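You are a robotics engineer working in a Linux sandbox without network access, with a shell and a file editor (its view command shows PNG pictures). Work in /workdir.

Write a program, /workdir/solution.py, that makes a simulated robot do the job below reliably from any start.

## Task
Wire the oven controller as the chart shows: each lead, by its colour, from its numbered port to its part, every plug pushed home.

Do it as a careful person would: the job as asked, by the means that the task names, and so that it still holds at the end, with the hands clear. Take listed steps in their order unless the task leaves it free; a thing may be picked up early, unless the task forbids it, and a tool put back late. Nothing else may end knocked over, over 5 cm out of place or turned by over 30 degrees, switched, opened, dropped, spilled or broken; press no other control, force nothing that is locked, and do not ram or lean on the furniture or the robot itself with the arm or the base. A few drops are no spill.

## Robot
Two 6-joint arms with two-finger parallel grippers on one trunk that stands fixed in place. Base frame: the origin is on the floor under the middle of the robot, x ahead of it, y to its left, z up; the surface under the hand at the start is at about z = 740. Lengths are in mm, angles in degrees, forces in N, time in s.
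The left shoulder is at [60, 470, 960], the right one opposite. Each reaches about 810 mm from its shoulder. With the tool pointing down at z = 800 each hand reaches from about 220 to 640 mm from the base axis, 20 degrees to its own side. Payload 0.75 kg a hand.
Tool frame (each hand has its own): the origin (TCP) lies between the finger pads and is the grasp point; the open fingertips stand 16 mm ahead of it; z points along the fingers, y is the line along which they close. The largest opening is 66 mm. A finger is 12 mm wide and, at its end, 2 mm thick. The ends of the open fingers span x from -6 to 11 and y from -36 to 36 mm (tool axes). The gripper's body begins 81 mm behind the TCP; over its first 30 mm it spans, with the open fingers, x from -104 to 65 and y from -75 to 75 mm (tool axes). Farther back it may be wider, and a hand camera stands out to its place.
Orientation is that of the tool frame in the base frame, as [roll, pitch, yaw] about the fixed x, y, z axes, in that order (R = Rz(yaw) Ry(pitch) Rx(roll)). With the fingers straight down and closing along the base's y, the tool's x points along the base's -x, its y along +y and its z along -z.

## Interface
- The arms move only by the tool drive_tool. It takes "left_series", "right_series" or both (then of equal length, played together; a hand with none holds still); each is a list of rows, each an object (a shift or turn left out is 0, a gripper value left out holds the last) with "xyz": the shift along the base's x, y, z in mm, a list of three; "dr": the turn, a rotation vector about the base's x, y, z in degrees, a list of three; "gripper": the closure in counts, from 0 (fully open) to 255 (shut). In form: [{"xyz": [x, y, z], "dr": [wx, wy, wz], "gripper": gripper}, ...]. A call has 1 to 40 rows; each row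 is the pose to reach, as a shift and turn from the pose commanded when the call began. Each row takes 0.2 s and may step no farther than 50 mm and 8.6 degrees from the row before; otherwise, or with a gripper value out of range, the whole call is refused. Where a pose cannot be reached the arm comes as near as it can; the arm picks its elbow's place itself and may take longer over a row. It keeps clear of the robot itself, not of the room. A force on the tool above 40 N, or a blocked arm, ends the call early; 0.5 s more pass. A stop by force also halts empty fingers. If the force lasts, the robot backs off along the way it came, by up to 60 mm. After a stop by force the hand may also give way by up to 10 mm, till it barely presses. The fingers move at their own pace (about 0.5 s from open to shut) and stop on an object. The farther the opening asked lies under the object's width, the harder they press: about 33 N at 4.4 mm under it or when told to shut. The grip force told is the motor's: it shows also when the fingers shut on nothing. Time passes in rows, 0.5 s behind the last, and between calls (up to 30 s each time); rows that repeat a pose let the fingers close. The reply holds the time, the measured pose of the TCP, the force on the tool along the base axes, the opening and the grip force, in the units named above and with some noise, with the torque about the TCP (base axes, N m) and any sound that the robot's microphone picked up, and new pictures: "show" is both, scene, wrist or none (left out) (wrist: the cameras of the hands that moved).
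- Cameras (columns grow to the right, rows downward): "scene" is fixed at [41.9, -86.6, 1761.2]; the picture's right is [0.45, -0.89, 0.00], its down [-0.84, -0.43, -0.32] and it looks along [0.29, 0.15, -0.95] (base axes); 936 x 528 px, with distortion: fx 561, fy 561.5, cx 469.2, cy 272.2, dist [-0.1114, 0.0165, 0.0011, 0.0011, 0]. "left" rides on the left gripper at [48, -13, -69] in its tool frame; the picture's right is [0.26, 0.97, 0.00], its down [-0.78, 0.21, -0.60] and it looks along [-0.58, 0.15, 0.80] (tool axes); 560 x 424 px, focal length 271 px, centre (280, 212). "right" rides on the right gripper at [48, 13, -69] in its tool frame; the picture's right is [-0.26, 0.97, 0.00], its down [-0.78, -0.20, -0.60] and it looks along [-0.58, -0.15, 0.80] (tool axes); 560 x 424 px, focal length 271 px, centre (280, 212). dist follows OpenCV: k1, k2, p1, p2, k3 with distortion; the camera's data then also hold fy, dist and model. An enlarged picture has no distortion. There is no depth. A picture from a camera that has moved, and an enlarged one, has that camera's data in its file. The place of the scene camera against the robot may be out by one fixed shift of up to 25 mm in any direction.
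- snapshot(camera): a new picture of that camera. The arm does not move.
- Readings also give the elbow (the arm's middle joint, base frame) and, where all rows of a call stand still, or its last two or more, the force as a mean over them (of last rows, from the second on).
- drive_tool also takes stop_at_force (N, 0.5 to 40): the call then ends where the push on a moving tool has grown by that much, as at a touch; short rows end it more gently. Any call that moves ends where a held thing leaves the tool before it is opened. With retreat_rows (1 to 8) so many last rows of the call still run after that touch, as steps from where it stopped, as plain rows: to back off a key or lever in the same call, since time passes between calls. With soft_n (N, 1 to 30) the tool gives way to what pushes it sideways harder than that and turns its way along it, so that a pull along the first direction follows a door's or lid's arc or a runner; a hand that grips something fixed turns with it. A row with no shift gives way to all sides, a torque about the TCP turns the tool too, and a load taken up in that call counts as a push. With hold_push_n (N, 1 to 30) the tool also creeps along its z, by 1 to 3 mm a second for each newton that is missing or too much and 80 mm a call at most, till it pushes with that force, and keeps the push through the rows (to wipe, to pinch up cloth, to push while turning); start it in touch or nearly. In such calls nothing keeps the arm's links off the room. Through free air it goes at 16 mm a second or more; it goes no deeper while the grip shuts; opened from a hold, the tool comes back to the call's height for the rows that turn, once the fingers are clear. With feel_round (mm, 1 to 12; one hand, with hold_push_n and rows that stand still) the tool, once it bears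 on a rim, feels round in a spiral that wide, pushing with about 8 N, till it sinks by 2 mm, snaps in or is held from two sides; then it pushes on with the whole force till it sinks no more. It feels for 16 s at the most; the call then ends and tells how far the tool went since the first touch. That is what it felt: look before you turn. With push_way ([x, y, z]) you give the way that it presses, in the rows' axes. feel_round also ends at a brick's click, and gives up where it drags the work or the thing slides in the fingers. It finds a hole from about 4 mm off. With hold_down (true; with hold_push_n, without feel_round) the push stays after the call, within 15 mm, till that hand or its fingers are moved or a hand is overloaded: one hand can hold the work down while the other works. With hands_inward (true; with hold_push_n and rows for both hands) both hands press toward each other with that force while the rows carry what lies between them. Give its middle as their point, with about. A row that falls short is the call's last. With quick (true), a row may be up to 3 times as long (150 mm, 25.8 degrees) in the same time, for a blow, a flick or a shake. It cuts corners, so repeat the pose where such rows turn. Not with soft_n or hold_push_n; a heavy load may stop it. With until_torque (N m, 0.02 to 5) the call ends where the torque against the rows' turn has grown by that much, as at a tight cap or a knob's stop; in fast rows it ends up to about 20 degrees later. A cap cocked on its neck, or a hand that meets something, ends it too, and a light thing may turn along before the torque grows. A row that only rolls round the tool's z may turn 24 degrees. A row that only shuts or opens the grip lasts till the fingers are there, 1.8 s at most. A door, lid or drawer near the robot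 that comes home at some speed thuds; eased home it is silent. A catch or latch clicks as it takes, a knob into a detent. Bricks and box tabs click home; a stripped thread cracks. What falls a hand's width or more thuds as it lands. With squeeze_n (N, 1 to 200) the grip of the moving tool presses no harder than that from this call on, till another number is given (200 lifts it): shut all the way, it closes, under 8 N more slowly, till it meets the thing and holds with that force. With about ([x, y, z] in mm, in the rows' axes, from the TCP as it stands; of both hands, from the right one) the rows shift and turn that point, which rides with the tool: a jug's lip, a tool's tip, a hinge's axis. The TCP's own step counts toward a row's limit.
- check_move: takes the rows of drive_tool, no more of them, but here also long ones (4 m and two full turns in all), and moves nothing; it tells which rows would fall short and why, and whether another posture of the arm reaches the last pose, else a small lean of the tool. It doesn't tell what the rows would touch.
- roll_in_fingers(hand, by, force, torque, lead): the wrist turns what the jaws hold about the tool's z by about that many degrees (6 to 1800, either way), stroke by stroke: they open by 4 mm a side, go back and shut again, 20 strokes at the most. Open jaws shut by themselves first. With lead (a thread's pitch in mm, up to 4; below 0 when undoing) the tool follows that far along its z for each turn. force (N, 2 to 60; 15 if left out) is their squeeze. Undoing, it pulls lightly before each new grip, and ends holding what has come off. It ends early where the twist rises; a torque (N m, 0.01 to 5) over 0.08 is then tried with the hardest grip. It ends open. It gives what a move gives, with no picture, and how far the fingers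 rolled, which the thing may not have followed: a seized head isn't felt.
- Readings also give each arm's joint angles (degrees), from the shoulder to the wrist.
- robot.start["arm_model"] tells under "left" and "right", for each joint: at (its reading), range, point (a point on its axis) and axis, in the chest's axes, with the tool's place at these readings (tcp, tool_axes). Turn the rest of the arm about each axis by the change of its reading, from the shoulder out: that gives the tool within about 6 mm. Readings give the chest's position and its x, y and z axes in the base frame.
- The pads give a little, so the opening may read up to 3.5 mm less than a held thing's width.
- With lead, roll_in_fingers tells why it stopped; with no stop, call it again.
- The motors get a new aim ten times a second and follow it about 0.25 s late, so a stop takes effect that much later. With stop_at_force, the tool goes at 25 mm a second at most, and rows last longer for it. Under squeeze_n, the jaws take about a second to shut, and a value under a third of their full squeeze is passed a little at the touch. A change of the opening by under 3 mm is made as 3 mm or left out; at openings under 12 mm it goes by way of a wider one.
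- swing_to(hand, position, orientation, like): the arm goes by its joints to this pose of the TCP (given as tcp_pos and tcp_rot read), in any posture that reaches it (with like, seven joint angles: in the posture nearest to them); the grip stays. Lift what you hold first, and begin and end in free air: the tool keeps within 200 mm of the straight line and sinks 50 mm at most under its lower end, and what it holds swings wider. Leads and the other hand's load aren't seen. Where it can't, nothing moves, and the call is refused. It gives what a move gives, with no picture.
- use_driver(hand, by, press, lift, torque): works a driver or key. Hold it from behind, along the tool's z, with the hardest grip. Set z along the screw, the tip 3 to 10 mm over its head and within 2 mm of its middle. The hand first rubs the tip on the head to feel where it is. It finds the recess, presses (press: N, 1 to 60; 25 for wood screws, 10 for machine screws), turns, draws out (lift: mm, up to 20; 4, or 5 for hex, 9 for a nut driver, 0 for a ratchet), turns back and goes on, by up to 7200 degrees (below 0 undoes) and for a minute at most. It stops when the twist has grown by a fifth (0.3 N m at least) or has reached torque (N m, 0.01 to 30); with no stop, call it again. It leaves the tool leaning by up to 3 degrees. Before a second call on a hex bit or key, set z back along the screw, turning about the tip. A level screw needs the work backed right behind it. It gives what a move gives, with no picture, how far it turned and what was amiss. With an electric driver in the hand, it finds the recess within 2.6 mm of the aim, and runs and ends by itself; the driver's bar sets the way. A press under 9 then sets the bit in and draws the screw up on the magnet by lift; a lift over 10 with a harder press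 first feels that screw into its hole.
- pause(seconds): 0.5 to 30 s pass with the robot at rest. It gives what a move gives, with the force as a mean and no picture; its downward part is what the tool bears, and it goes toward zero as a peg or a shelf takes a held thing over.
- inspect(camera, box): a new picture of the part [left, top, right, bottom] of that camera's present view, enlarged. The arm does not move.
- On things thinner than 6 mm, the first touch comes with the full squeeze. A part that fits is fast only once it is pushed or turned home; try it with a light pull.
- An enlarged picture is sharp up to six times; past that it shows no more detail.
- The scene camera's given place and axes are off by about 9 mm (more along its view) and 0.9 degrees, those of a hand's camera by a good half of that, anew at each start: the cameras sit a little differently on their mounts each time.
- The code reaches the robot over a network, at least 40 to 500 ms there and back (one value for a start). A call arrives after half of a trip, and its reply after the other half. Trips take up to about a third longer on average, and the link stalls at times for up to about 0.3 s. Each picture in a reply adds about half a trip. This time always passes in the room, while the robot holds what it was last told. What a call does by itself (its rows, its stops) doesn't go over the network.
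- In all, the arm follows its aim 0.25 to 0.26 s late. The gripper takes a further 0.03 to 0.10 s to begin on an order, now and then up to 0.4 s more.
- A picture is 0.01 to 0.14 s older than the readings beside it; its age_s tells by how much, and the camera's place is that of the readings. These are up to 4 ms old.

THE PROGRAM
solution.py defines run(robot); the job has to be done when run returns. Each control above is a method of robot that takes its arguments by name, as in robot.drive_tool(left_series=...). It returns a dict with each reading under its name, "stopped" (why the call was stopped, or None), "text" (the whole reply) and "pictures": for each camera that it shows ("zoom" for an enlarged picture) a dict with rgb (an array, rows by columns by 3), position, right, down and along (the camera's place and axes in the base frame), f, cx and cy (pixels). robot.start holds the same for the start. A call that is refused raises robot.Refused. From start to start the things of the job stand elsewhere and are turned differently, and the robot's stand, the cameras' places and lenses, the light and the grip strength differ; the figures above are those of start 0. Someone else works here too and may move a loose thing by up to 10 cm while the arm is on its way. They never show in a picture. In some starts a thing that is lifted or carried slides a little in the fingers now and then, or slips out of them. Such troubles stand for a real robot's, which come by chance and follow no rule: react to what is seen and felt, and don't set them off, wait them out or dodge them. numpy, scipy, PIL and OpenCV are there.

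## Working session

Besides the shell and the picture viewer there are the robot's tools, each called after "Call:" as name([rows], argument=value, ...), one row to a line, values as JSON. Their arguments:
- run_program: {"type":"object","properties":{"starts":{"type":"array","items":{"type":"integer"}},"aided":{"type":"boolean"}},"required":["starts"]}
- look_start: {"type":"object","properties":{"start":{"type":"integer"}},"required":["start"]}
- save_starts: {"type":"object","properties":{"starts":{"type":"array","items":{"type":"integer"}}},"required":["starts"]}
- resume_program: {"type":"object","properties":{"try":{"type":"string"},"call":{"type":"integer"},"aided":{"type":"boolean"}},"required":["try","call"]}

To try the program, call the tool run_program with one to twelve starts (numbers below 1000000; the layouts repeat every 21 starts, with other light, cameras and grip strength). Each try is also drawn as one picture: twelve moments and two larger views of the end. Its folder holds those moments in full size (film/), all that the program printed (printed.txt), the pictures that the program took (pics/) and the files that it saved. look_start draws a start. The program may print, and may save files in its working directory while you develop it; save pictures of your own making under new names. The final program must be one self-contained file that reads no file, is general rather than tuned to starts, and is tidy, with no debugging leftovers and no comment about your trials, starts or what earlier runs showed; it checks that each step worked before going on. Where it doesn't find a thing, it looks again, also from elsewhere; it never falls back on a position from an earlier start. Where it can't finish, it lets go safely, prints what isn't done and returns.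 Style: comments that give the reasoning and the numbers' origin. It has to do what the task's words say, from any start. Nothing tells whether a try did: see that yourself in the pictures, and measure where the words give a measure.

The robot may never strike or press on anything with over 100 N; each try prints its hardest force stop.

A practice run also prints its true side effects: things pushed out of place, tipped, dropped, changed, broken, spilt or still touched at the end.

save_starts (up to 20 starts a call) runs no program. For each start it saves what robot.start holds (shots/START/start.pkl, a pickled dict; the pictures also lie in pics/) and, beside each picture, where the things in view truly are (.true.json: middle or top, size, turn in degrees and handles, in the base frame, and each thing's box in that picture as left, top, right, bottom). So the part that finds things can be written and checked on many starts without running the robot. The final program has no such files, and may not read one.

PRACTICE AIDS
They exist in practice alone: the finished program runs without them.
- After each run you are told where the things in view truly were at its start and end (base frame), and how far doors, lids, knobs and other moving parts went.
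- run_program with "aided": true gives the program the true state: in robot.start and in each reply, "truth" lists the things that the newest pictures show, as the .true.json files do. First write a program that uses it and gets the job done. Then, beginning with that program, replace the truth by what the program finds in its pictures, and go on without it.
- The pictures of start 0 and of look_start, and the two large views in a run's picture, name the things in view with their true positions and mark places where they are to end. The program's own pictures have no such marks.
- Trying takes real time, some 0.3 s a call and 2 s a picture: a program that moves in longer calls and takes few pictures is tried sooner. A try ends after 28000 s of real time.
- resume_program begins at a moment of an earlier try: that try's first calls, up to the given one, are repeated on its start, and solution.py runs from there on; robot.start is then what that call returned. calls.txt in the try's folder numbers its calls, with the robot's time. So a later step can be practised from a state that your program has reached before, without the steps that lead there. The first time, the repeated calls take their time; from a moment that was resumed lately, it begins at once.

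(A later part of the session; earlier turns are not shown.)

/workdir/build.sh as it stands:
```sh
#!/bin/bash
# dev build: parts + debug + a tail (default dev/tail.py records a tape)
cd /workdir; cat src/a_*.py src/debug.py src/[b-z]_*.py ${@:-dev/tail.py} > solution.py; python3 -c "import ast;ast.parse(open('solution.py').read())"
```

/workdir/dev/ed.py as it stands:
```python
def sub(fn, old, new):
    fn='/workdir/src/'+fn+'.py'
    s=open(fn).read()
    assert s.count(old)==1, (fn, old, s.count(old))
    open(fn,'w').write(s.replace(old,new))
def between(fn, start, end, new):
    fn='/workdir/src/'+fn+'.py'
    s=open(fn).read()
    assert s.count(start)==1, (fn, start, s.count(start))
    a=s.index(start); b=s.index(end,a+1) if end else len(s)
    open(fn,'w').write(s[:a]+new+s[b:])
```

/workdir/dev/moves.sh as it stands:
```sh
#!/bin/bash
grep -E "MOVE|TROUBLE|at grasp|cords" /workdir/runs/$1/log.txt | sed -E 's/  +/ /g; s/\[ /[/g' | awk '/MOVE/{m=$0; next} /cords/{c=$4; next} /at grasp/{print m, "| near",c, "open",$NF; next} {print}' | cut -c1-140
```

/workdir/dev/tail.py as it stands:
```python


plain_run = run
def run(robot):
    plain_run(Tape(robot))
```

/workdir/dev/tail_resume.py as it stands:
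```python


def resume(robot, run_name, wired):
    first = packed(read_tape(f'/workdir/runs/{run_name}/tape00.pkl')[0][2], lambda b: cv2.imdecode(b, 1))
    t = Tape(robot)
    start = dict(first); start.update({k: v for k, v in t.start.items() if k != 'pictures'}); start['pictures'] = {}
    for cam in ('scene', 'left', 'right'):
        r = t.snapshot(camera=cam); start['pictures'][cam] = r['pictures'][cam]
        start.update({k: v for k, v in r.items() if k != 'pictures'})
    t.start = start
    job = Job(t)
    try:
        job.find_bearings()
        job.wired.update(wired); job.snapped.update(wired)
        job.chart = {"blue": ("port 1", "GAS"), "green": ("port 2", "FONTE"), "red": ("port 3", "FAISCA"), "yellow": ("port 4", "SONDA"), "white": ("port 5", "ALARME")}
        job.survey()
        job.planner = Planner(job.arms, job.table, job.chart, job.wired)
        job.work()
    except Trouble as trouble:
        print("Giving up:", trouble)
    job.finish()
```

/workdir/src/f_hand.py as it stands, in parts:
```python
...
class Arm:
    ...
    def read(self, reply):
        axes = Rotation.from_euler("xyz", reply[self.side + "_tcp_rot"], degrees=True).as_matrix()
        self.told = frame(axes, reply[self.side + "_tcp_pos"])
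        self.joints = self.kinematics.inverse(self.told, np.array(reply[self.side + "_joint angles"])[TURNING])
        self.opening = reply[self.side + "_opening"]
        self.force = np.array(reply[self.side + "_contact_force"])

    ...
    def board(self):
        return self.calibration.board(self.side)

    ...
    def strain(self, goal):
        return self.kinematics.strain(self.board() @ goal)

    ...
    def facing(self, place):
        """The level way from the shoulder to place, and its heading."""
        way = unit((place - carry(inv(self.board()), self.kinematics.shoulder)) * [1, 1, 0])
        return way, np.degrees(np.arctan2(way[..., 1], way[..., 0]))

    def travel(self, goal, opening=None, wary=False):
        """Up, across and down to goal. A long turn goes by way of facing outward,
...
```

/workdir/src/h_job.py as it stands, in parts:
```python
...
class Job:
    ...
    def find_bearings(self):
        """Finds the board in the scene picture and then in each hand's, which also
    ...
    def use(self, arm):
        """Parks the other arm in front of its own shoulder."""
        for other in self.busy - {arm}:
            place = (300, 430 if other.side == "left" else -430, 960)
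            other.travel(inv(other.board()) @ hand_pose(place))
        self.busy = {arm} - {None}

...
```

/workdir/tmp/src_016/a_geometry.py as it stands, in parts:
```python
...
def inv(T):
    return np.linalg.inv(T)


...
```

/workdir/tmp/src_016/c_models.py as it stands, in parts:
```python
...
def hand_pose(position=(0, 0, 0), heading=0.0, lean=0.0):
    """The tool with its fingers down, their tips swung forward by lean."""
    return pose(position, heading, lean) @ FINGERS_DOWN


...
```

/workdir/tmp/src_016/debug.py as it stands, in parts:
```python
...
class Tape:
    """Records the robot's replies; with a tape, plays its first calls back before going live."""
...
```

```bash
cd /workdir; dev/moves.sh 018_start25 | sed -E 's/\.[0-9]+//g; s/MOVE //; s/ None//' | cut -c1-110; grep -E "mount|seat" runs/018_start25/log.txt | cut -c1-100 | tail -22; cat runs/018_start25/printed.txt
```

```text
[87 1118s] yellow [-215 -13 -4] left (8, 0) [-112. 204. 0.] 11 | near False open 12
[103 1147s] yellow [-192 89 -63] left (30, 0) port 4 8 | near False open 12
[119 1178s] TROUBLE the yellow plug has shifted too far in the fingers
[122 1186s] yellow [-203 78 4] right (25, 0) port 4 7 | near False open 12
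[159 1244s] yellow [-111 182 68] left (25, 0) SONDA 2 | near False open 12
[200 1312s] green [-114 -565 -24] right (0, 0) [-212. -300. 0.] 21 | near False open 12
[218 1344s] green [-125 -591 -45] right (0, 0) [-192. -372. 25.] 19 | near False open 12
[235 1373s] green [-211 -315 42] right (0, 0) [-232. -60. 0.] 16 | near True open 12
[275 1432s] green [-189 -352 -55] right (0, 0) [-212. -132. -25.] 14 | near False open 12
[293 1467s] green [-236 -61 4] left (0, 0) [-212. 204. 25.] 11 | near False open 12
[309 1499s] green [-209 -124 -57] left (30, 0) port 2 6 | near True open 12
[368 1584s] green [-209 195 64] left (25, 0) FONTE 2 | near False open 12
[4 957s] mount [ 0.08 -0.04  0.45 -0.13 -0.54 -9.43] 89 0.89
[8 966s] mount [ 0.04  0.1   0.45 -0.34 -0.6  -9.47] 100 1.0
[9 966s] mount [-0.13  0.12  0.43  5.91 -0.64 -1.71] 99 0.99
[156 1237s] seat port 4 0.18
[195 1301s] seat SONDA -0.11
[366 1581s] seat port 2 0.17
[406 1644s] seat FONTE 0.04
[409 1650s] seat ALARME -0.18
[409 1650s] seat FAISCA None
[411 1653s] seat FAISCA -0.85
[411 1653s] seat GAS None
[413 1656s] seat GAS -0.1
[415 1659s] seat port 5 0.39
[415 1659s] seat port 4 -0.09
[415 1659s] seat port 3 -0.25
[418 1667s] seat port 2 -0.28
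[418 1667s] seat port 1 -0.1
[418 1667s] seat SONDA -0.43
[420 1671s] seat FONTE -0.13
Trying again: the yellow plug has shifted too far in the fingers
All ten plugs are home.
```

View /workdir/runs/018_start25/film.png

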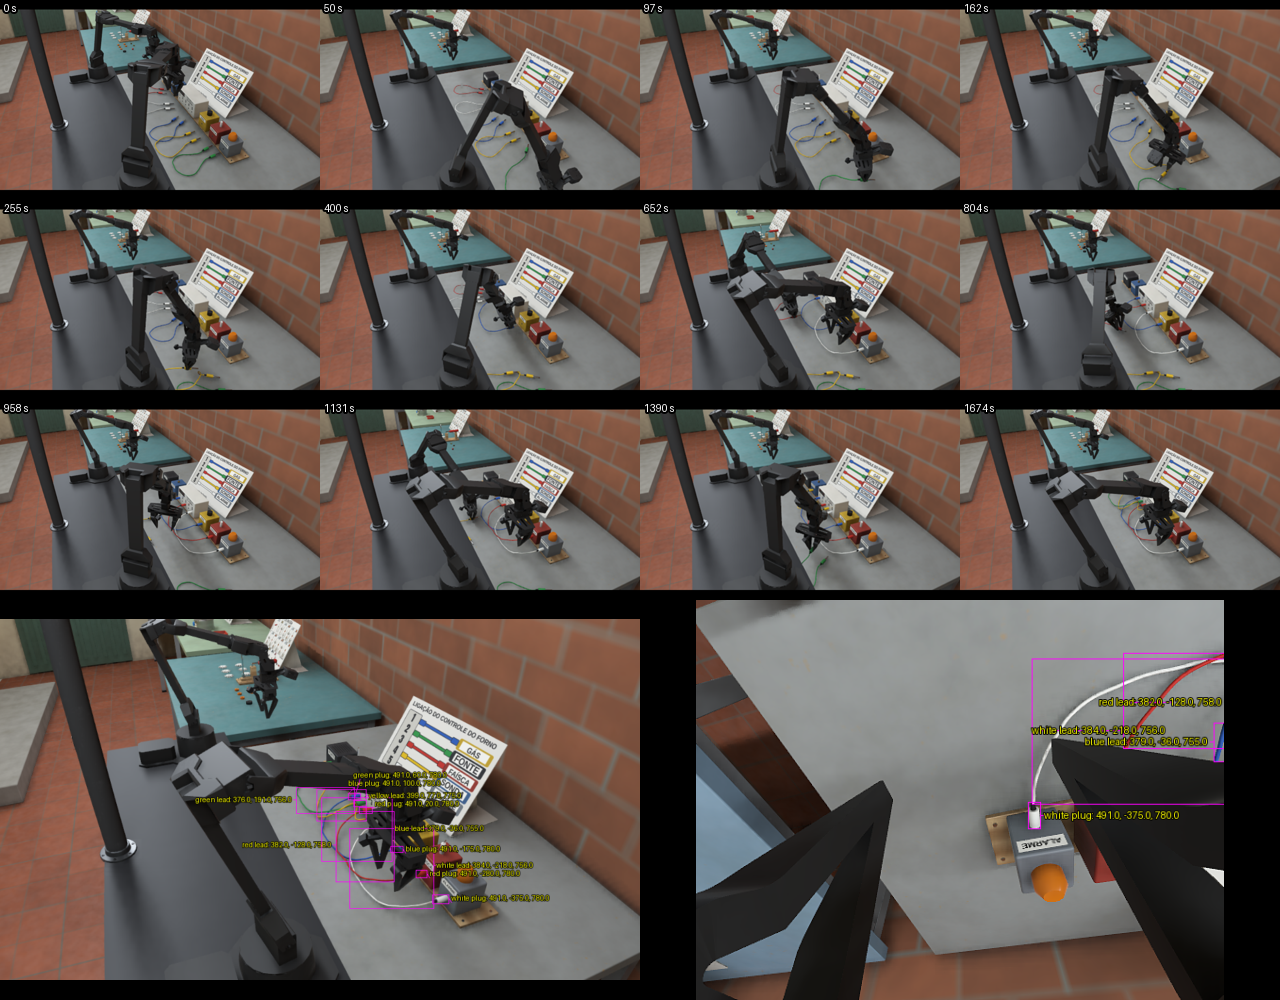

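```bash
cd /workdir && ls runs/018_start25/ runs/018_start25/film | head -40; ls runs/018_start25/pics | tail -3; for f in runs/018_start25/film/*.json; do echo $f; cut -c1-400 $f; break; done
```

```text
runs/018_start25/:
calls.txt
cords.pkl
film
film.png
log.txt
pics
printed.txt
solution.py
tape00.pkl
tape01.pkl
tape02.pkl
views.pkl

runs/018_start25/film:
00_0s.png
01_50s.png
02_97s.png
03_162s.png
04_255s.png
05_400s.png
06_652s.png
07_804s.png
08_958s.png
09_1131s.png
10_1390s.png
11_1674s.png
975_zoom.png
977_left.json
977_left.png
runs/018_start25/film/*.jsoncut: 'runs/018_start25/film/*.json': No such file or directory
```

```bash
cd /workdir && cat > tmp/tail_p.py <<'EOF'
def run(robot):
    job = Job(Tape(robot)); job.find_bearings()
    l, r = job.arms
    l.travel(inv(l.board()) @ hand_pose((300, 430, 960)))
    for place, heading in (((260,-600,960),-33),((240,-470,1100),0),((200,-600,1100),-43),((230,-560,900),-28)):
        print(place, r.strain(inv(r.board()) @ hand_pose(place, heading)))
        r.travel(inv(r.board()) @ hand_pose(place, heading))
        print(r.joints)
        for _ in range(3): job.robot.pause(seconds=10)
EOF
./build.sh tmp/tail_p.py
```

```text
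(no output)
```

Call:
run_program(starts=[1], aided=true)

```text
start 1: the program ran to its end; ended at 147 s after 19 calls; force stops 0; side effects: none; picture: runs/019_start1/film.png
truly, at the start (base frame, mm): red lead middle [347.0, 305.0, 743.0]; red plug middle [445.0, 387.0, 747.0], turned -60.0 degrees; red plug middle [473.0, 345.0, 747.0], turned -67.0 degrees; white lead middle [313.0, 191.0, 744.0]; white plug middle [437.0, 203.0, 747.0], turned -99.0 degrees; white plug middle [448.0, 149.0, 747.0], turned -96.0 degrees; blue lead middle [334.0, 25.0, 743.0]; blue plug middle [462.0, 54.0, 747.0], turned -88.0 degrees; blue plug middle [463.0, 3.0, 747.0], turned -88.0 degrees; yellow lead middle [320.0, -138.0, 744.0]; yellow plug middle [430.0, -63.0, 747.0], turned -67.0 degrees; yellow plug middle [450.0, -110.0, 747.0], turned -67.0 degrees; green lead middle [339.0, -228.0, 744.0]; green plug middle [470.0, -238.0, 747.0], turned -107.0 degrees; green plug middle [455.0, -288.0, 747.0], turned -107.0 degrees; wiring chart middle [803.0, 213.0, 873.0], turned -86.0 degrees
truly, at the end (base frame, mm): red lead middle [347.0, 305.0, 743.0]; red plug middle [445.0, 387.0, 747.0], turned -60.0 degrees; red plug middle [473.0, 345.0, 747.0], turned -67.0 degrees; white lead middle [313.0, 191.0, 744.0]; white plug middle [437.0, 203.0, 747.0], turned -99.0 degrees; white plug middle [448.0, 149.0, 747.0], turned -96.0 degrees; blue lead middle [334.0, 25.0, 743.0]; blue plug middle [462.0, 54.0, 747.0], turned -88.0 degrees; blue plug middle [463.0, 3.0, 747.0], turned -88.0 degrees; yellow lead middle [320.0, -138.0, 744.0]; yellow plug middle [430.0, -63.0, 747.0], turned -67.0 degrees; yellow plug middle [450.0, -110.0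, 747.0], turned -67.0 degrees; green lead middle [339.0, -228.0, 744.0]; green plug middle [470.0, -238.0, 747.0], turned -107.0 degrees; green plug middle [455.0, -288.0, 747.0], turned -107.0 degrees
(260, -600, 960) 0.0
[-34.39 -18.49 129.7    1.34  70.6    1.33]
(240, -470, 1100) 0.0
[ -1.45 -33.88 112.12   1.01 101.28   1.5 ]
(200, -600, 1100) 0.0
[-43.41 -29.91 110.55   0.97 100.68   2.02]
(230, -560, 900) 0.0
[-29.09 -23.27 145.1    1.42  58.28   1.22]
```

View /workdir/runs/019_start1/film.png

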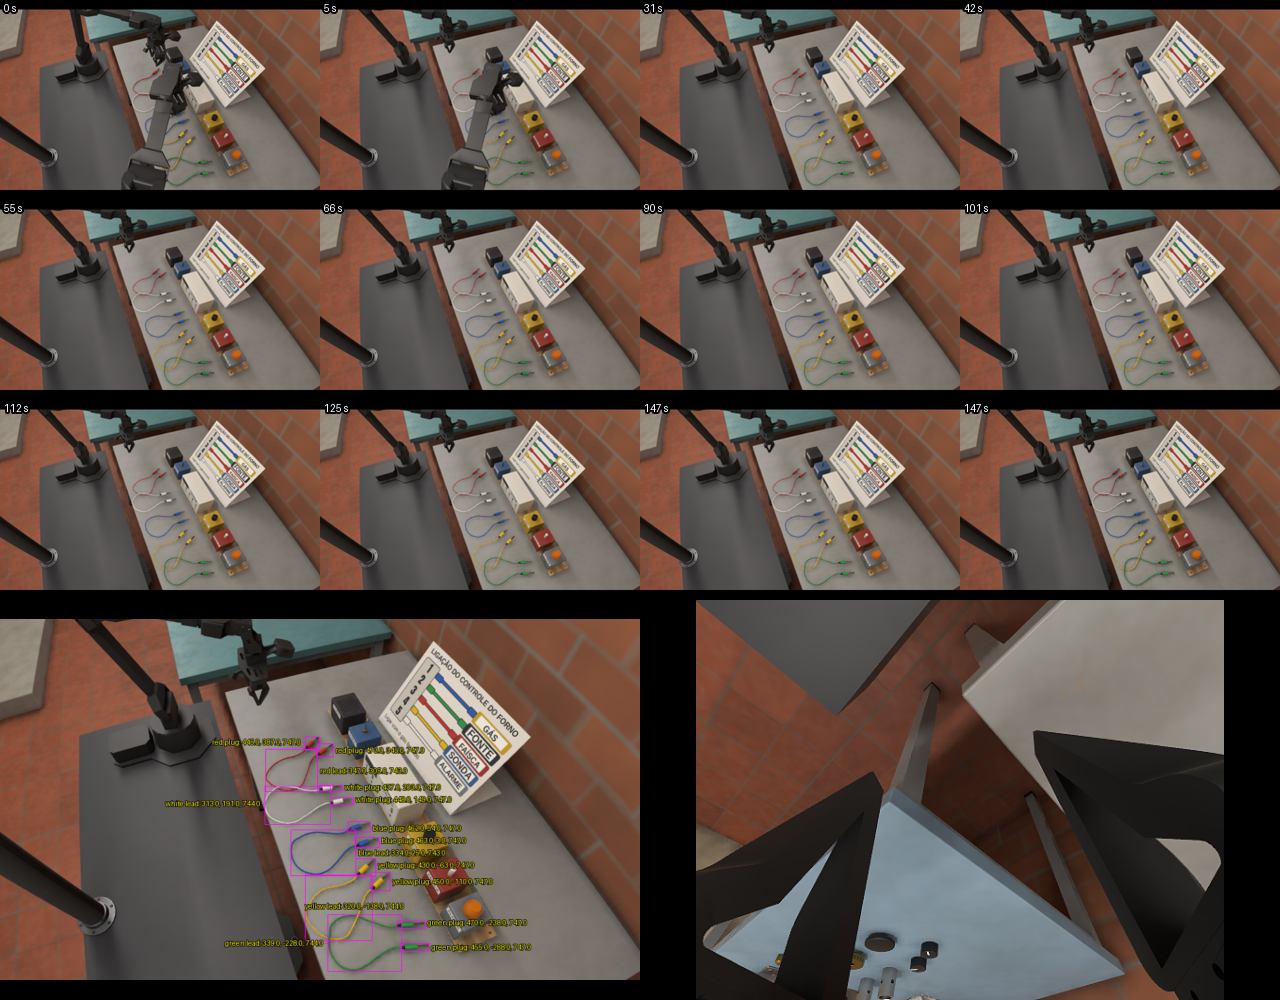

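```bash
cd /workdir && python3 - <<'EOF'
exec(open('dev/ed.py').read())
sub('h_job','''        """Parks the other arm in front of its own shoulder."""
        for other in self.busy - {arm}:
            place = (300, 430 if other.side == "left" else -430, 960)
            other.travel(inv(other.board()) @ hand_pose(place))
''','''        """Parks the other arm high over its own end of the table."""
        for other in self.busy - {arm}:
            place = np.array([-215, 450 if other.side == "left" else -590, 220])
            other.travel(hand_pose(place, other.facing(place)[1]))
''')
EOF
./build.sh
```

```text
(no output)
```

Call:
run_program(starts=[37,42,43,44,45,46,47,48,49,50,51,52], aided=true)

```text
start 37: the program ran to its end; ended at 1241 s after 886 calls; force stops 0; side effects: none; picture: runs/020_start37/film.png
truly, at the start (base frame, mm): red lead middle [346.0, 442.0, 743.0]; red plug middle [470.0, 483.0, 747.0], turned -83.0 degrees; red plug middle [477.0, 432.0, 747.0], turned -83.0 degrees; white lead middle [321.0, 181.0, 744.0]; white plug middle [450.0, 218.0, 747.0], turned -82.0 degrees; white plug middle [451.0, 165.0, 747.0], turned -87.0 degrees; blue lead middle [325.0, 134.0, 744.0]; blue plug middle [454.0, 96.0, 747.0], turned -114.0 degrees; blue plug middle [425.0, 61.0, 747.0], turned -113.0 degrees; yellow lead middle [395.0, -104.0, 743.0]; yellow plug middle [488.0, -9.0, 747.0], turned -56.0 degrees; yellow plug middle [516.0, -52.0, 747.0], turned -55.0 degrees; green lead middle [362.0, -327.0, 743.0]; green plug middle [471.0, -256.0, 747.0], turned -69.0 degrees; green plug middle [490.0, -304.0, 747.0], turned -69.0 degrees
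truly, at the end (base frame, mm): red lead middle [433.0, -28.0, 756.0]; red plug middle [541.0, 120.0, 780.0], turned -90.0 degrees; red plug middle [541.0, -180.0, 780.0], turned -90.0 degrees; white lead middle [476.0, -124.0, 768.0]; white plug middle [541.0, 40.0, 780.0], turned -90.0 degrees; white plug middle [541.0, -275.0, 780.0], turned 91.0 degrees; blue lead middle [483.0, 11.0, 773.0]; blue plug middle [541.0, 200.0, 780.0], turned -89.0 degrees; blue plug middle [541.0, -75.0, 780.0], turned -90.0 degrees; yellow lead middle [418.0, 192.0, 756.0]; yellow plug middle [541.0, 305.0, 780.0], turned -90.0 degrees; yellow plug middle [541.0, 80.0, 780.0], turned -90.0 degrees; green lead middle [425.0, 292.0, 759.0]; green plug middle [541.0, 430.0, 780.0], turned -90.0 degrees; green plug middle [541.0, 160.0, 780.0], turned -90.0 degrees
All ten plugs are home.

start 42: the program ran to its end; ended at 1200 s after 943 calls; force stops 1, the hardest at 40 N; side effects: none; picture: runs/020_start42/film.png
truly, at the start (base frame, mm): red lead middle [321.0, 249.0, 744.0]; red plug middle [454.0, 271.0, 747.0], turned -90.0 degrees; red plug middle [443.0, 219.0, 747.0], turned -91.0 degrees; white lead middle [277.0, 137.0, 744.0]; white plug middle [406.0, 162.0, 747.0], turned -88.0 degrees; white plug middle [407.0, 108.0, 747.0], turned -93.0 degrees; blue lead middle [330.0, -5.0, 743.0]; blue plug middle [455.0, -54.0, 747.0], turned -118.0 degrees; blue plug middle [423.0, -89.0, 747.0], turned -123.0 degrees; yellow lead middle [301.0, -227.0, 743.0]; yellow plug middle [413.0, -156.0, 747.0], turned -69.0 degrees; yellow plug middle [432.0, -204.0, 747.0], turned -69.0 degrees; green lead middle [283.0, -357.0, 743.0]; green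 plug middle [382.0, -271.0, 747.0], turned -60.0 degrees; green plug middle [407.0, -316.0, 747.0], turned -60.0 degrees
truly, at the end (base frame, mm): red lead middle [426.0, -159.0, 767.0]; red plug middle [491.0, 20.0, 780.0], turned 90.0 degrees; white lead middle [384.0, -213.0, 756.0]; white plug middle [491.0, -60.0, 780.0], turned -90.0 degrees; white plug middle [491.0, -375.0, 780.0], turned -90.0 degrees; blue lead middle [379.0, -41.0, 754.0]; blue plug middle [491.0, 100.0, 780.0], turned -90.0 degrees; blue plug middle [491.0, -175.0, 780.0], turned -90.0 degrees; yellow lead middle [368.0, 91.0, 756.0]; yellow plug middle [491.0, 205.0, 780.0], turned -90.0 degrees; yellow plug middle [491.0, -20.0, 780.0], turned -90.0 degrees; green lead middle [376.0, 193.0, 758.0]; green plug middle [491.0, 330.0, 780.0], turned -91.0 degrees; green plug middle [491.0, 60.0, 780.0], turned -90.0 degrees
All ten plugs are home.

start 43: the program ran to its end; ended at 1376 s after 902 calls; force stops 0; side effects: none; picture: runs/020_start43/film.png
truly, at the start (base frame, mm): red lead middle [347.0, 305.0, 743.0]; red plug middle [445.0, 387.0, 747.0], turned -60.0 degrees; red plug middle [473.0, 345.0, 747.0], turned -67.0 degrees; white lead middle [313.0, 191.0, 744.0]; white plug middle [437.0, 203.0, 747.0], turned -99.0 degrees; white plug middle [448.0, 149.0, 747.0], turned -96.0 degrees; blue lead middle [334.0, 25.0, 743.0]; blue plug middle [462.0, 54.0, 747.0], turned -88.0 degrees; blue plug middle [463.0, 3.0, 747.0], turned -88.0 degrees; yellow lead middle [320.0, -138.0, 744.0]; yellow plug middle [430.0, -63.0, 747.0], turned -67.0 degrees; yellow plug middle [450.0, -110.0, 747.0], turned -67.0 degrees; green lead middle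 [339.0, -228.0, 744.0]; green plug middle [470.0, -238.0, 747.0], turned -107.0 degrees; green plug middle [455.0, -288.0, 747.0], turned -107.0 degrees
truly, at the end (base frame, mm): red lead middle [433.0, -24.0, 758.0]; red plug middle [541.0, 120.0, 780.0], turned -90.0 degrees; white lead middle [434.0, -115.0, 755.0]; white plug middle [541.0, -275.0, 780.0], turned -90.0 degrees; blue lead middle [429.0, 72.0, 756.0]; blue plug middle [541.0, 200.0, 780.0], turned -90.0 degrees; yellow lead middle [468.0, 245.0, 773.0]; yellow plug middle [541.0, 305.0, 780.0], turned -90.0 degrees; green lead middle [465.0, 308.0, 784.0]; green plug middle [541.0, 430.0, 780.0], turned 89.0 degrees; green plug middle [541.0, 160.0, 780.0], turned -90.0 degrees
Trying again: the green plug has shifted too far in the fingers
All ten plugs are home.

start 44: the program ran to its end; ended at 2284 s after 1648 calls; force stops 1, the hardest at 40 N; side effects: none; picture: runs/020_start44/film.png
truly, at the start (base frame, mm): red lead middle [336.0, 285.0, 743.0]; red plug middle [442.0, 362.0, 747.0], turned -66.0 degrees; red plug middle [463.0, 315.0, 747.0], turned -66.0 degrees; white lead middle [301.0, 149.0, 743.0]; white plug middle [433.0, 143.0, 747.0], turned -104.0 degrees; white plug middle [421.0, 92.0, 747.0], turned -104.0 degrees; blue lead middle [323.0, -70.0, 743.0]; blue plug middle [444.0, -25.0, 747.0], turned -79.0 degrees; blue plug middle [455.0, -76.0, 747.0], turned -84.0 degrees; yellow lead middle [363.0, -197.0, 744.0]; yellow plug middle [496.0, -193.0, 747.0], turned -99.0 degrees; yellow plug middle [487.0, -244.0, 747.0], turned -101.0 degrees; green lead middle [326.0, -288.0, 744.0]; green plug middle [447.0, -332.0,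 747.0], turned -120.0 degrees; green plug middle [422.0, -378.0, 747.0], turned -120.0 degrees
truly, at the end (base frame, mm): red lead middle [432.0, -128.0, 758.0]; red plug middle [541.0, 20.0, 780.0], turned -90.0 degrees; red plug middle [541.0, -280.0, 780.0], turned -89.0 degrees; white lead middle [434.0, -216.0, 756.0]; white plug middle [541.0, -60.0, 780.0], turned -90.0 degrees; white plug middle [541.0, -375.0, 780.0], turned -90.0 degrees; blue lead middle [428.0, -38.0, 754.0]; blue plug middle [541.0, 100.0, 780.0], turned -90.0 degrees; blue plug middle [541.0, -175.0, 780.0], turned -90.0 degrees; yellow lead middle [458.0, 31.0, 763.0]; yellow plug middle [541.0, 205.0, 780.0], turned -90.0 degrees; yellow plug middle [540.0, -20.0, 780.0], turned -90.0 degrees; green lead middle [224.0, -85.0, 684.0]; green plug middle [313.0, 9.0, 747.0], turned -71.0 degrees; green plug middle [274.0, -206.0, 747.0], turned -72.0 degrees
Trying again: the right hand was held back
Trying again: the right hand was held back
Trying again: the fingers closed to 0.0 mm, not on the green barrel
Trying again: a green plug is nowhere to be seen
Trying again: a green plug is nowhere to be seen
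Trying again: a green plug is nowhere to be seen
Trying again: a green plug is nowhere to be seen
Trying again: a green plug is nowhere to be seen
Trying again: a green plug is nowhere to be seen
Trying again: a green plug is nowhere to be seen
Trying again: a green plug is nowhere to be seen
Trying again: a green plug is nowhere to be seen
Trying again: a green plug is nowhere to be seen
Not done: no plug is known to be home in port 2, FONTE.

start 45: the program ran to its end; ended at 998 s after 797 calls; force stops 1, the hardest at 40 N; side effects: none; picture: runs/020_start45/film.png
truly, at the start (base frame, mm): red lead middle [323.0, 383.0, 743.0]; red plug middle [453.0, 390.0, 747.0], turned -98.0 degrees; red plug middle [446.0, 339.0, 747.0], turned -98.0 degrees; white lead middle [321.0, 132.0, 743.0]; white plug middle [423.0, 207.0, 747.0], turned -62.0 degrees; white plug middle [452.0, 171.0, 747.0], turned -67.0 degrees; blue lead middle [281.0, 3.0, 743.0]; blue plug middle [407.0, -4.0, 747.0], turned -106.0 degrees; blue plug middle [402.0, -57.0, 747.0], turned -106.0 degrees; yellow lead middle [323.0, -122.0, 743.0]; yellow plug middle [454.0, -144.0, 747.0], turned -111.0 degrees; yellow plug middle [435.0, -192.0, 747.0], turned -111.0 degrees; green lead middle [306.0, -307.0, 743.0]; green plug middle [436.0, -307.0, 747.0], turned -102.0 degrees; green plug middle [426.0, -358.0, 747.0], turned -102.0 degrees
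truly, at the end (base frame, mm): red lead middle [382.0, -128.0, 759.0]; red plug middle [491.0, 20.0, 780.0], turned -90.0 degrees; red plug middle [491.0, -280.0, 780.0], turned -89.0 degrees; white lead middle [384.0, -216.0, 756.0]; white plug middle [491.0, -60.0, 780.0], turned -90.0 degrees; white plug middle [491.0, -375.0, 780.0], turned -90.0 degrees; blue lead middle [378.0, -39.0, 755.0]; blue plug middle [491.0, 100.0, 780.0], turned -90.0 degrees; yellow lead middle [368.0, 92.0, 756.0]; yellow plug middle [491.0, 205.0, 780.0], turned -90.0 degrees; yellow plug middle [491.0, -20.0, 780.0], turned -90.0 degrees; green lead middle [376.0, 192.0, 758.0]; green plug middle [491.0, 330.0, 780.0], turned -90.0 degrees; green plug middle [491.0, 60.0, 780.0], turned -90.0 degrees
All ten plugs are home.

start 46: the program ran to its end; ended at 1123 s after 837 calls; force stops 0; side effects: none; picture: runs/020_start46/film.png
truly, at the start (base frame, mm): red lead middle [341.0, 336.0, 743.0]; red plug middle [461.0, 287.0, 747.0], turned -124.0 degrees; red plug middle [433.0, 244.0, 747.0], turned -124.0 degrees; white lead middle [293.0, 124.0, 743.0]; white plug middle [424.0, 108.0, 747.0], turned -108.0 degrees; white plug middle [408.0, 59.0, 747.0], turned -108.0 degrees; blue lead middle [298.0, -126.0, 743.0]; blue plug middle [399.0, -45.0, 747.0], turned -62.0 degrees; blue plug middle [423.0, -90.0, 747.0], turned -61.0 degrees; yellow lead middle [291.0, -231.0, 744.0]; yellow plug middle [419.0, -186.0, 747.0], turned -84.0 degrees; yellow plug middle [421.0, -243.0, 747.0], turned -82.0 degrees; green lead middle [325.0, -364.0, 743.0]; green plug middle [448.0, -316.0, 747.0], turned -78.0 degrees; green plug middle [454.0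, -369.0, 747.0], turned -83.0 degrees; wiring chart middle [745.0, 75.0, 873.0], turned -84.0 degrees
truly, at the end (base frame, mm): red lead middle [382.0, -131.0, 758.0]; red plug middle [491.0, 20.0, 780.0], turned -90.0 degrees; white lead middle [384.0, -216.0, 756.0]; white plug middle [491.0, -60.0, 780.0], turned -90.0 degrees; blue lead middle [378.0, -36.0, 756.0]; blue plug middle [491.0, 100.0, 780.0], turned -90.0 degrees; yellow lead middle [368.0, 90.0, 756.0]; yellow plug middle [491.0, 205.0, 780.0], turned -90.0 degrees; yellow plug middle [491.0, -20.0, 780.0], turned -90.0 degrees; green lead middle [375.0, 192.0, 758.0]; green plug middle [491.0, 330.0, 780.0], turned -90.0 degrees; green plug middle [491.0, 60.0, 780.0], turned -90.0 degrees
All ten plugs are home.

start 47: the program ran to its end; ended at 1277 s after 1022 calls; force stops 0; side effects: none; picture: runs/020_start47/film.png
truly, at the start (base frame, mm): red lead middle [310.0, 274.0, 744.0]; red plug middle [438.0, 301.0, 747.0], turned -89.0 degrees; red plug middle [439.0, 249.0, 747.0], turned -91.0 degrees; white lead middle [328.0, 194.0, 743.0]; white plug middle [460.0, 184.0, 747.0], turned -105.0 degrees; white plug middle [446.0, 134.0, 747.0], turned -105.0 degrees; blue lead middle [320.0, -49.0, 743.0]; blue plug middle [447.0, -20.0, 747.0], turned -89.0 degrees; blue plug middle [448.0, -72.0, 747.0], turned -89.0 degrees; yellow lead middle [265.0, -182.0, 743.0]; yellow plug middle [394.0, -146.0, 747.0], turned -87.0 degrees; yellow plug middle [396.0, -197.0, 747.0], turned -85.0 degrees; green lead middle [305.0, -227.0, 744.0]; green plug middle [433.0, -247.0, 747.0], turned -107.0 degrees; green plug middle [419.0, -293.0, 747.0],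 turned -114.0 degrees; wiring chart middle [750.0, 68.0, 873.0], turned -102.0 degrees
truly, at the end (base frame, mm): red lead middle [382.0, -129.0, 756.0]; red plug middle [491.0, -280.0, 780.0], turned -90.0 degrees; white lead middle [384.0, -218.0, 756.0]; white plug middle [491.0, -60.0, 780.0], turned -90.0 degrees; white plug middle [491.0, -375.0, 780.0], turned -90.0 degrees; blue lead middle [380.0, -31.0, 755.0]; blue plug middle [491.0, 100.0, 780.0], turned -90.0 degrees; blue plug middle [491.0, -175.0, 780.0], turned -90.0 degrees; yellow lead middle [374.0, 122.0, 760.0]; yellow plug middle [491.0, 205.0, 780.0], turned -90.0 degrees; yellow plug middle [491.0, -20.0, 780.0], turned -90.0 degrees; green lead middle [408.0, 158.0, 766.0]; green plug middle [491.0, 60.0, 780.0], turned -90.0 degrees; green plug middle [491.0, 330.0, 780.0], turned 95.0 degrees
Trying again: a green plug is nowhere to be seen
Trying again: the fingers closed to 0.0 mm, not on the green barrel
All ten plugs are home.

start 48: the program ran to its end; ended at 1079 s after 870 calls; force stops 1, the hardest at 40 N; side effects: none; picture: runs/020_start48/film.png
truly, at the start (base frame, mm): red lead middle [337.0, 392.0, 743.0]; red plug middle [428.0, 298.0, 747.0], turned -125.0 degrees; white lead middle [330.0, 144.0, 743.0]; white plug middle [461.0, 161.0, 747.0], turned -94.0 degrees; white plug middle [458.0, 109.0, 747.0], turned -94.0 degrees; blue lead middle [268.0, -43.0, 743.0]; blue plug middle [388.0, 8.0, 747.0], turned -78.0 degrees; blue plug middle [399.0, -43.0, 747.0], turned -79.0 degrees; yellow lead middle [281.0, -162.0, 743.0]; yellow plug middle [412.0, -111.0, 747.0], turned -72.0 degrees; yellow plug middle [407.0,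 -165.0, 747.0], turned -84.0 degrees; green lead middle [344.0, -306.0, 743.0]; green plug middle [465.0, -354.0, 747.0], turned -123.0 degrees; green plug middle [439.0, -395.0, 747.0], turned -122.0 degrees
truly, at the end (base frame, mm): red lead middle [382.0, -128.0, 758.0]; red plug middle [491.0, 20.0, 780.0], turned -90.0 degrees; red plug middle [491.0, -280.0, 780.0], turned -90.0 degrees; white lead middle [384.0, -216.0, 756.0]; white plug middle [491.0, -60.0, 780.0], turned -90.0 degrees; blue lead middle [378.0, -39.0, 755.0]; blue plug middle [491.0, 100.0, 780.0], turned -90.0 degrees; blue plug middle [491.0, -175.0, 780.0], turned -90.0 degrees; yellow lead middle [368.0, 91.0, 756.0]; yellow plug middle [491.0, 205.0, 780.0], turned -90.0 degrees; yellow plug middle [491.0, -20.0, 780.0], turned -90.0 degrees; green lead middle [376.0, 192.0, 758.0]; green plug middle [491.0, 330.0, 780.0], turned -90.0 degrees; green plug middle [491.0, 60.0, 780.0], turned -90.0 degrees
All ten plugs are home.

start 49: the program ran to its end; ended at 1375 s after 889 calls; force stops 1, the hardest at 40 N; side effects: none; picture: runs/020_start49/film.png
truly, at the start (base frame, mm): red lead middle [317.0, 230.0, 743.0]; red plug middle [413.0, 319.0, 747.0], turned -58.0 degrees; red plug middle [440.0, 275.0, 747.0], turned -58.0 degrees; white lead middle [299.0, 86.0, 744.0]; white plug middle [402.0, 170.0, 747.0], turned -62.0 degrees; white plug middle [426.0, 124.0, 747.0], turned -61.0 degrees; blue lead middle [264.0, 104.0, 744.0]; blue plug middle [390.0, 57.0, 747.0], turned -121.0 degrees; blue plug middle [357.0, 19.0, 747.0], turned -121.0 degrees; yellow lead middle [322.0, -140.0, 743.0]; yellow plug middle [451.0, -169.0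, 747.0], turned -114.0 degrees; yellow plug middle [430.0, -216.0, 747.0], turned -114.0 degrees; green lead middle [293.0, -333.0, 743.0]; green plug middle [414.0, -285.0, 747.0], turned -80.0 degrees; green plug middle [423.0, -336.0, 747.0], turned -80.0 degrees
truly, at the end (base frame, mm): red lead middle [383.0, -129.0, 756.0]; red plug middle [491.0, 20.0, 780.0], turned -90.0 degrees; red plug middle [491.0, -280.0, 780.0], turned -90.0 degrees; white lead middle [418.0, -207.0, 769.0]; white plug middle [491.0, -60.0, 780.0], turned -89.0 degrees; white plug middle [491.0, -375.0, 780.0], turned -90.0 degrees; blue lead middle [397.0, -56.0, 757.0]; blue plug middle [491.0, 100.0, 780.0], turned -90.0 degrees; blue plug middle [491.0, -175.0, 780.0], turned -90.0 degrees; yellow lead middle [367.0, 89.0, 756.0]; yellow plug middle [491.0, 205.0, 780.0], turned -90.0 degrees; yellow plug middle [491.0, -20.0, 780.0], turned -90.0 degrees; green lead middle [376.0, 192.0, 758.0]; green plug middle [491.0, 330.0, 780.0], turned -90.0 degrees; green plug middle [491.0, 60.0, 780.0], turned -90.0 degrees
All ten plugs are home.

start 50: the program ran to its end; ended at 1150 s after 939 calls; force stops 0; side effects: none; picture: runs/020_start50/film.png
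truly, at the start (base frame, mm): red lead middle [282.0, 313.0, 742.0]; red plug middle [412.0, 324.0, 747.0], turned -97.0 degrees; red plug middle [406.0, 272.0, 747.0], turned -97.0 degrees; white lead middle [366.0, 175.0, 743.0]; white plug middle [493.0, 137.0, 747.0], turned -118.0 degrees; white plug middle [468.0, 91.0, 747.0], turned -118.0 degrees; blue lead middle [337.0, -44.0, 743.0]; blue plug middle [449.0, 24.0, 747.0], turned -70.0 degrees; blue plug middle [466.0, -25.0, 747.0], turned -70.0 degrees; yellow lead middle [360.0, -188.0, 743.0]; yellow plug middle [486.0, -147.0, 747.0], turned -83.0 degrees; yellow plug middle [493.0, -197.0, 747.0], turned -88.0 degrees; green lead middle [379.0, -246.0, 744.0]; green plug middle [509.0, -251.0, 747.0], turned -103.0 degrees; green plug middle [497.0, -302.0, 747.0], turned -102.0 degrees
truly, at the end (base frame, mm): red lead middle [432.0, -129.0, 757.0]; red plug middle [541.0, 20.0, 780.0], turned -90.0 degrees; white lead middle [434.0, -216.0, 756.0]; white plug middle [541.0, -60.0, 780.0], turned -90.0 degrees; white plug middle [541.0, -375.0, 780.0], turned -90.0 degrees; blue lead middle [429.0, -34.0, 755.0]; blue plug middle [541.0, 100.0, 780.0], turned -90.0 degrees; blue plug middle [541.0, -175.0, 780.0], turned -90.0 degrees; yellow lead middle [462.0, 140.0, 774.0]; yellow plug middle [541.0, 205.0, 780.0], turned -90.0 degrees; yellow plug middle [541.0, -20.0, 780.0], turned -90.0 degrees; green lead middle [466.0, 207.0, 781.0]; green plug middle [541.0, 330.0, 780.0], turned -89.0 degrees; green plug middle [541.0, 60.0, 780.0], turned -90.0 degrees
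Trying again: the fingers closed to 0.0 mm, not on the green barrel
All ten plugs are home.

start 51: the program ran to its end; ended at 1135 s after 915 calls; force stops 0; side effects: none; picture: runs/020_start51/film.png
truly, at the start (base frame, mm): red lead middle [359.0, 435.0, 743.0]; red plug middle [488.0, 455.0, 747.0], turned -93.0 degrees; red plug middle [486.0, 403.0, 747.0], turned -93.0 degrees; white lead middle [305.0, 213.0, 744.0]; white plug middle [437.0, 208.0, 747.0], turned -103.0 degrees; white plug middle [426.0, 159.0, 747.0], turned -104.0 degrees; blue lead middle [369.0, 109.0, 743.0]; blue plug middle [497.0, 83.0, 747.0], turned -113.0 degrees; blue plug middle [476.0, 35.0, 747.0], turned -113.0 degrees; yellow lead middle [338.0, -47.0, 743.0]; yellow plug middle [466.0, -83.0, 747.0], turned -117.0 degrees; yellow plug middle [442.0, -129.0, 747.0], turned -117.0 degrees; green lead middle [325.0, -187.0, 743.0]; green plug middle [455.0, -190.0, 747.0], turned -103.0 degrees; green plug middle [443.0, -241.0, 747.0], turned -103.0 degrees
truly, at the end (base frame, mm): red lead middle [432.0, -28.0, 758.0]; red plug middle [541.0, 120.0, 780.0], turned -90.0 degrees; red plug middle [541.0, -180.0, 780.0], turned -90.0 degrees; white lead middle [434.0, -115.0, 756.0]; white plug middle [541.0, 40.0, 780.0], turned -90.0 degrees; white plug middle [541.0, -275.0, 780.0], turned -90.0 degrees; blue lead middle [428.0, 63.0, 755.0]; blue plug middle [541.0, 200.0, 780.0], turned -90.0 degrees; blue plug middle [541.0, -75.0, 780.0], turned -90.0 degrees; yellow lead middle [418.0, 192.0, 756.0]; yellow plug middle [541.0, 305.0, 780.0], turned -90.0 degrees; yellow plug middle [541.0, 80.0, 780.0], turned -90.0 degrees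; green lead middle [425.0, 293.0, 758.0]; green plug middle [541.0, 430.0, 780.0], turned -90.0 degrees; green plug middle [541.0, 160.0, 780.0], turned -90.0 degrees
All ten plugs are home.

start 52: the program ran to its end; ended at 1268 s after 816 calls; force stops 2, the hardest at 50 N; side effects: none; picture: runs/020_start52/film.png
truly, at the start (base frame, mm): red lead middle [352.0, 430.0, 743.0]; red plug middle [482.0, 425.0, 747.0], turned -104.0 degrees; red plug middle [470.0, 375.0, 747.0], turned -104.0 degrees; white lead middle [350.0, 281.0, 743.0]; white plug middle [480.0, 258.0, 747.0], turned -111.0 degrees; white plug middle [461.0, 210.0, 747.0], turned -111.0 degrees; blue lead middle [362.0, 21.0, 743.0]; blue plug middle [469.0, 97.0, 747.0], turned -66.0 degrees; blue plug middle [490.0, 49.0, 747.0], turned -66.0 degrees; yellow lead middle [303.0, -169.0, 743.0]; yellow plug middle [393.0, -72.0, 747.0], turned -54.0 degrees; yellow plug middle [423.0, -114.0, 747.0], turned -54.0 degrees; green lead middle [295.0, -321.0, 743.0]; green plug middle [394.0, -236.0, 747.0], turned -61.0 degrees; green plug middle [419.0, -281.0, 747.0], turned -61.0 degrees
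truly, at the end (base frame, mm): red lead middle [432.0, -78.0, 758.0]; red plug middle [541.0, -230.0, 780.0], turned -90.0 degrees; white lead middle [434.0, -166.0, 756.0]; white plug middle [541.0, -10.0, 780.0], turned -90.0 degrees; white plug middle [541.0, -325.0, 780.0], turned -90.0 degrees; blue lead middle [428.0, 11.0, 755.0]; blue plug middle [541.0, 150.0, 780.0], turned -90.0 degrees; blue plug middle [541.0, -125.0, 780.0], turned -90.0 degrees; yellow lead middle [418.0, 142.0, 756.0]; yellow plug middle [541.0, 255.0, 780.0], turned -90.0 degrees; yellow plug middle [541.0, 30.0, 780.0], turned -90.0 degrees; green lead middle [425.0, 243.0, 758.0]; green plug middle [541.0, 380.0, 780.0], turned -90.0 degrees
All ten plugs are home.
```

```bash
cd /workdir; for s in 44 47; do echo == $s; dev/moves.sh 020_start$s | sed -E 's/\.[0-9]+//g; s/MOVE //; s/ None//' | cut -c1-110 | tail -22; done
```

```text
== 44
[657 833s] green [-105 -114 85] right (0, 0) [-112. -444. 0.] 4 (-1, 445) | near True open 11
[698 880s] green [-92 -418 -46] right (0, 0) [-232. -492. -25.] 8 (-1, 445) | near False open 12
[713 901s] white [-229 55 38] right (30, 0) port 5 6 | near False open 12
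[751 945s] white [-200 -151 -54] right (20, 0) ALARME 2 | near False open 12
[792 994s] green [-229 -490 -27] right (0, 0) [-112. -252. 0.] 21 | near False open 12
[809 1017s] green [-115 -492 57] right (0, 0) [-212. -324. 0.] 18 | near True open 12
[847 1062s] green [-112 -264 -22] right (30, 0) [-232. -12. 0.] 15 | near False open 12
[916 1154s] TROUBLE a green plug is nowhere to be seen
[918 1156s] red [-110 374 2] left (0, 0) [-192. 204. 0.] 15 | near False open 12
[933 1176s] red [-111 436 41] left (0, 0) [-212. 276. 25.] 13 | near False open 12
[949 1198s] red [-191 199 -6] left (15, 0) [-232. -60. 0.] 10 | near False open 12
[964 1221s] red [-213 255 61] left (30, 0) port 3 6 | near False open 12
[1006 1275s] red [-245 -72 -42] right (20, 0) FAISCA 2 | near False open 12
[1111 1434s] TROUBLE a green plug is nowhere to be seen
[1181 1549s] TROUBLE a green plug is nowhere to be seen
[1245 1648s] TROUBLE a green plug is nowhere to be seen
[1315 1766s] TROUBLE a green plug is nowhere to be seen
[1379 1857s] TROUBLE a green plug is nowhere to be seen
[1443 1956s] TROUBLE a green plug is nowhere to be seen
[1507 2048s] TROUBLE a green plug is nowhere to be seen
[1577 2164s] TROUBLE a green plug is nowhere to be seen
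[1647 2282s] TROUBLE a green plug is nowhere to be seen
== 47
[149 171s] yellow [-123 -202 70] right (0, 0) [-112. -444. -25.] 3 (-1, 445) | near True open 12
[185 216s] blue [-56 -40 0] left (30, 0) port 1 5 | near True open 12
[238 276s] blue [-54 -86 -28] right (25, 0) GAS 2 | near False open 12
[279 328s] white [-58 116 -15] left (20, 0) [-212. -132. -25.] 13 | near False open 12
[294 351s] white [-52 151 36] left (30, 0) [-112. -84. -25.] 9 | near False open 12
[311 380s] white [-216 -129 -72] right (20, 0) ALARME 6 | near False open 12
[351 430s] white [-108 -103 56] right (20, 0) port 5 2 | near False open 12
[393 482s] red [-66 227 5] left (30, 0) [-112. -60. 0.] 11 | near False open 12
[409 506s] red [-69 256 57] left (30, 0) port 3 7 | near False open 12
[449 556s] red [-111 -61 -36 ] right (20, 0) FAISCA 2 | near True open 12
[512 627s] yellow [-109 -443 -26] right (0, 0) [-212. -252. 0.] 17 | near False open 12
[527 649s] yellow [-108 -492 -25] right (0, 0) [-192. -324. 0.] 14 | near False open 12
[545 674s] yellow [-210 -251 52] right (0, 0) [-212. -12. -25.] 12 | near True open 12
[586 720s] yellow [-155 -299 -11] right (30, 0) port 4 9 | near True open 12
[649 792s] yellow [-210 -17 40] left (20, 0) SONDA 2 | near True open 12
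[767 933s] TROUBLE a green plug is nowhere to be seen
[812 996s] green [-242 -237 -93] right (20, 0) [-212. 108. 25.] 15 | near False open 0
[821 1011s] TROUBLE the fingers closed to 0 mm, not on the green barrel
[865 1075s] green [-243 -236 -94] right (15, 0) [-212. 108. 25.] 15 | near False open 12
[880 1103s] green [-175 -230 -82] right (0, 0) [-212. -84. -25.] 10 | near True open 12
[912 1150s] green [-217 -114 -51] left (25, 0) port 2 6 | near True open 12
[973 1213s] green [-202 140 31] left (20, 0) FONTE 2 | near False open 12
```

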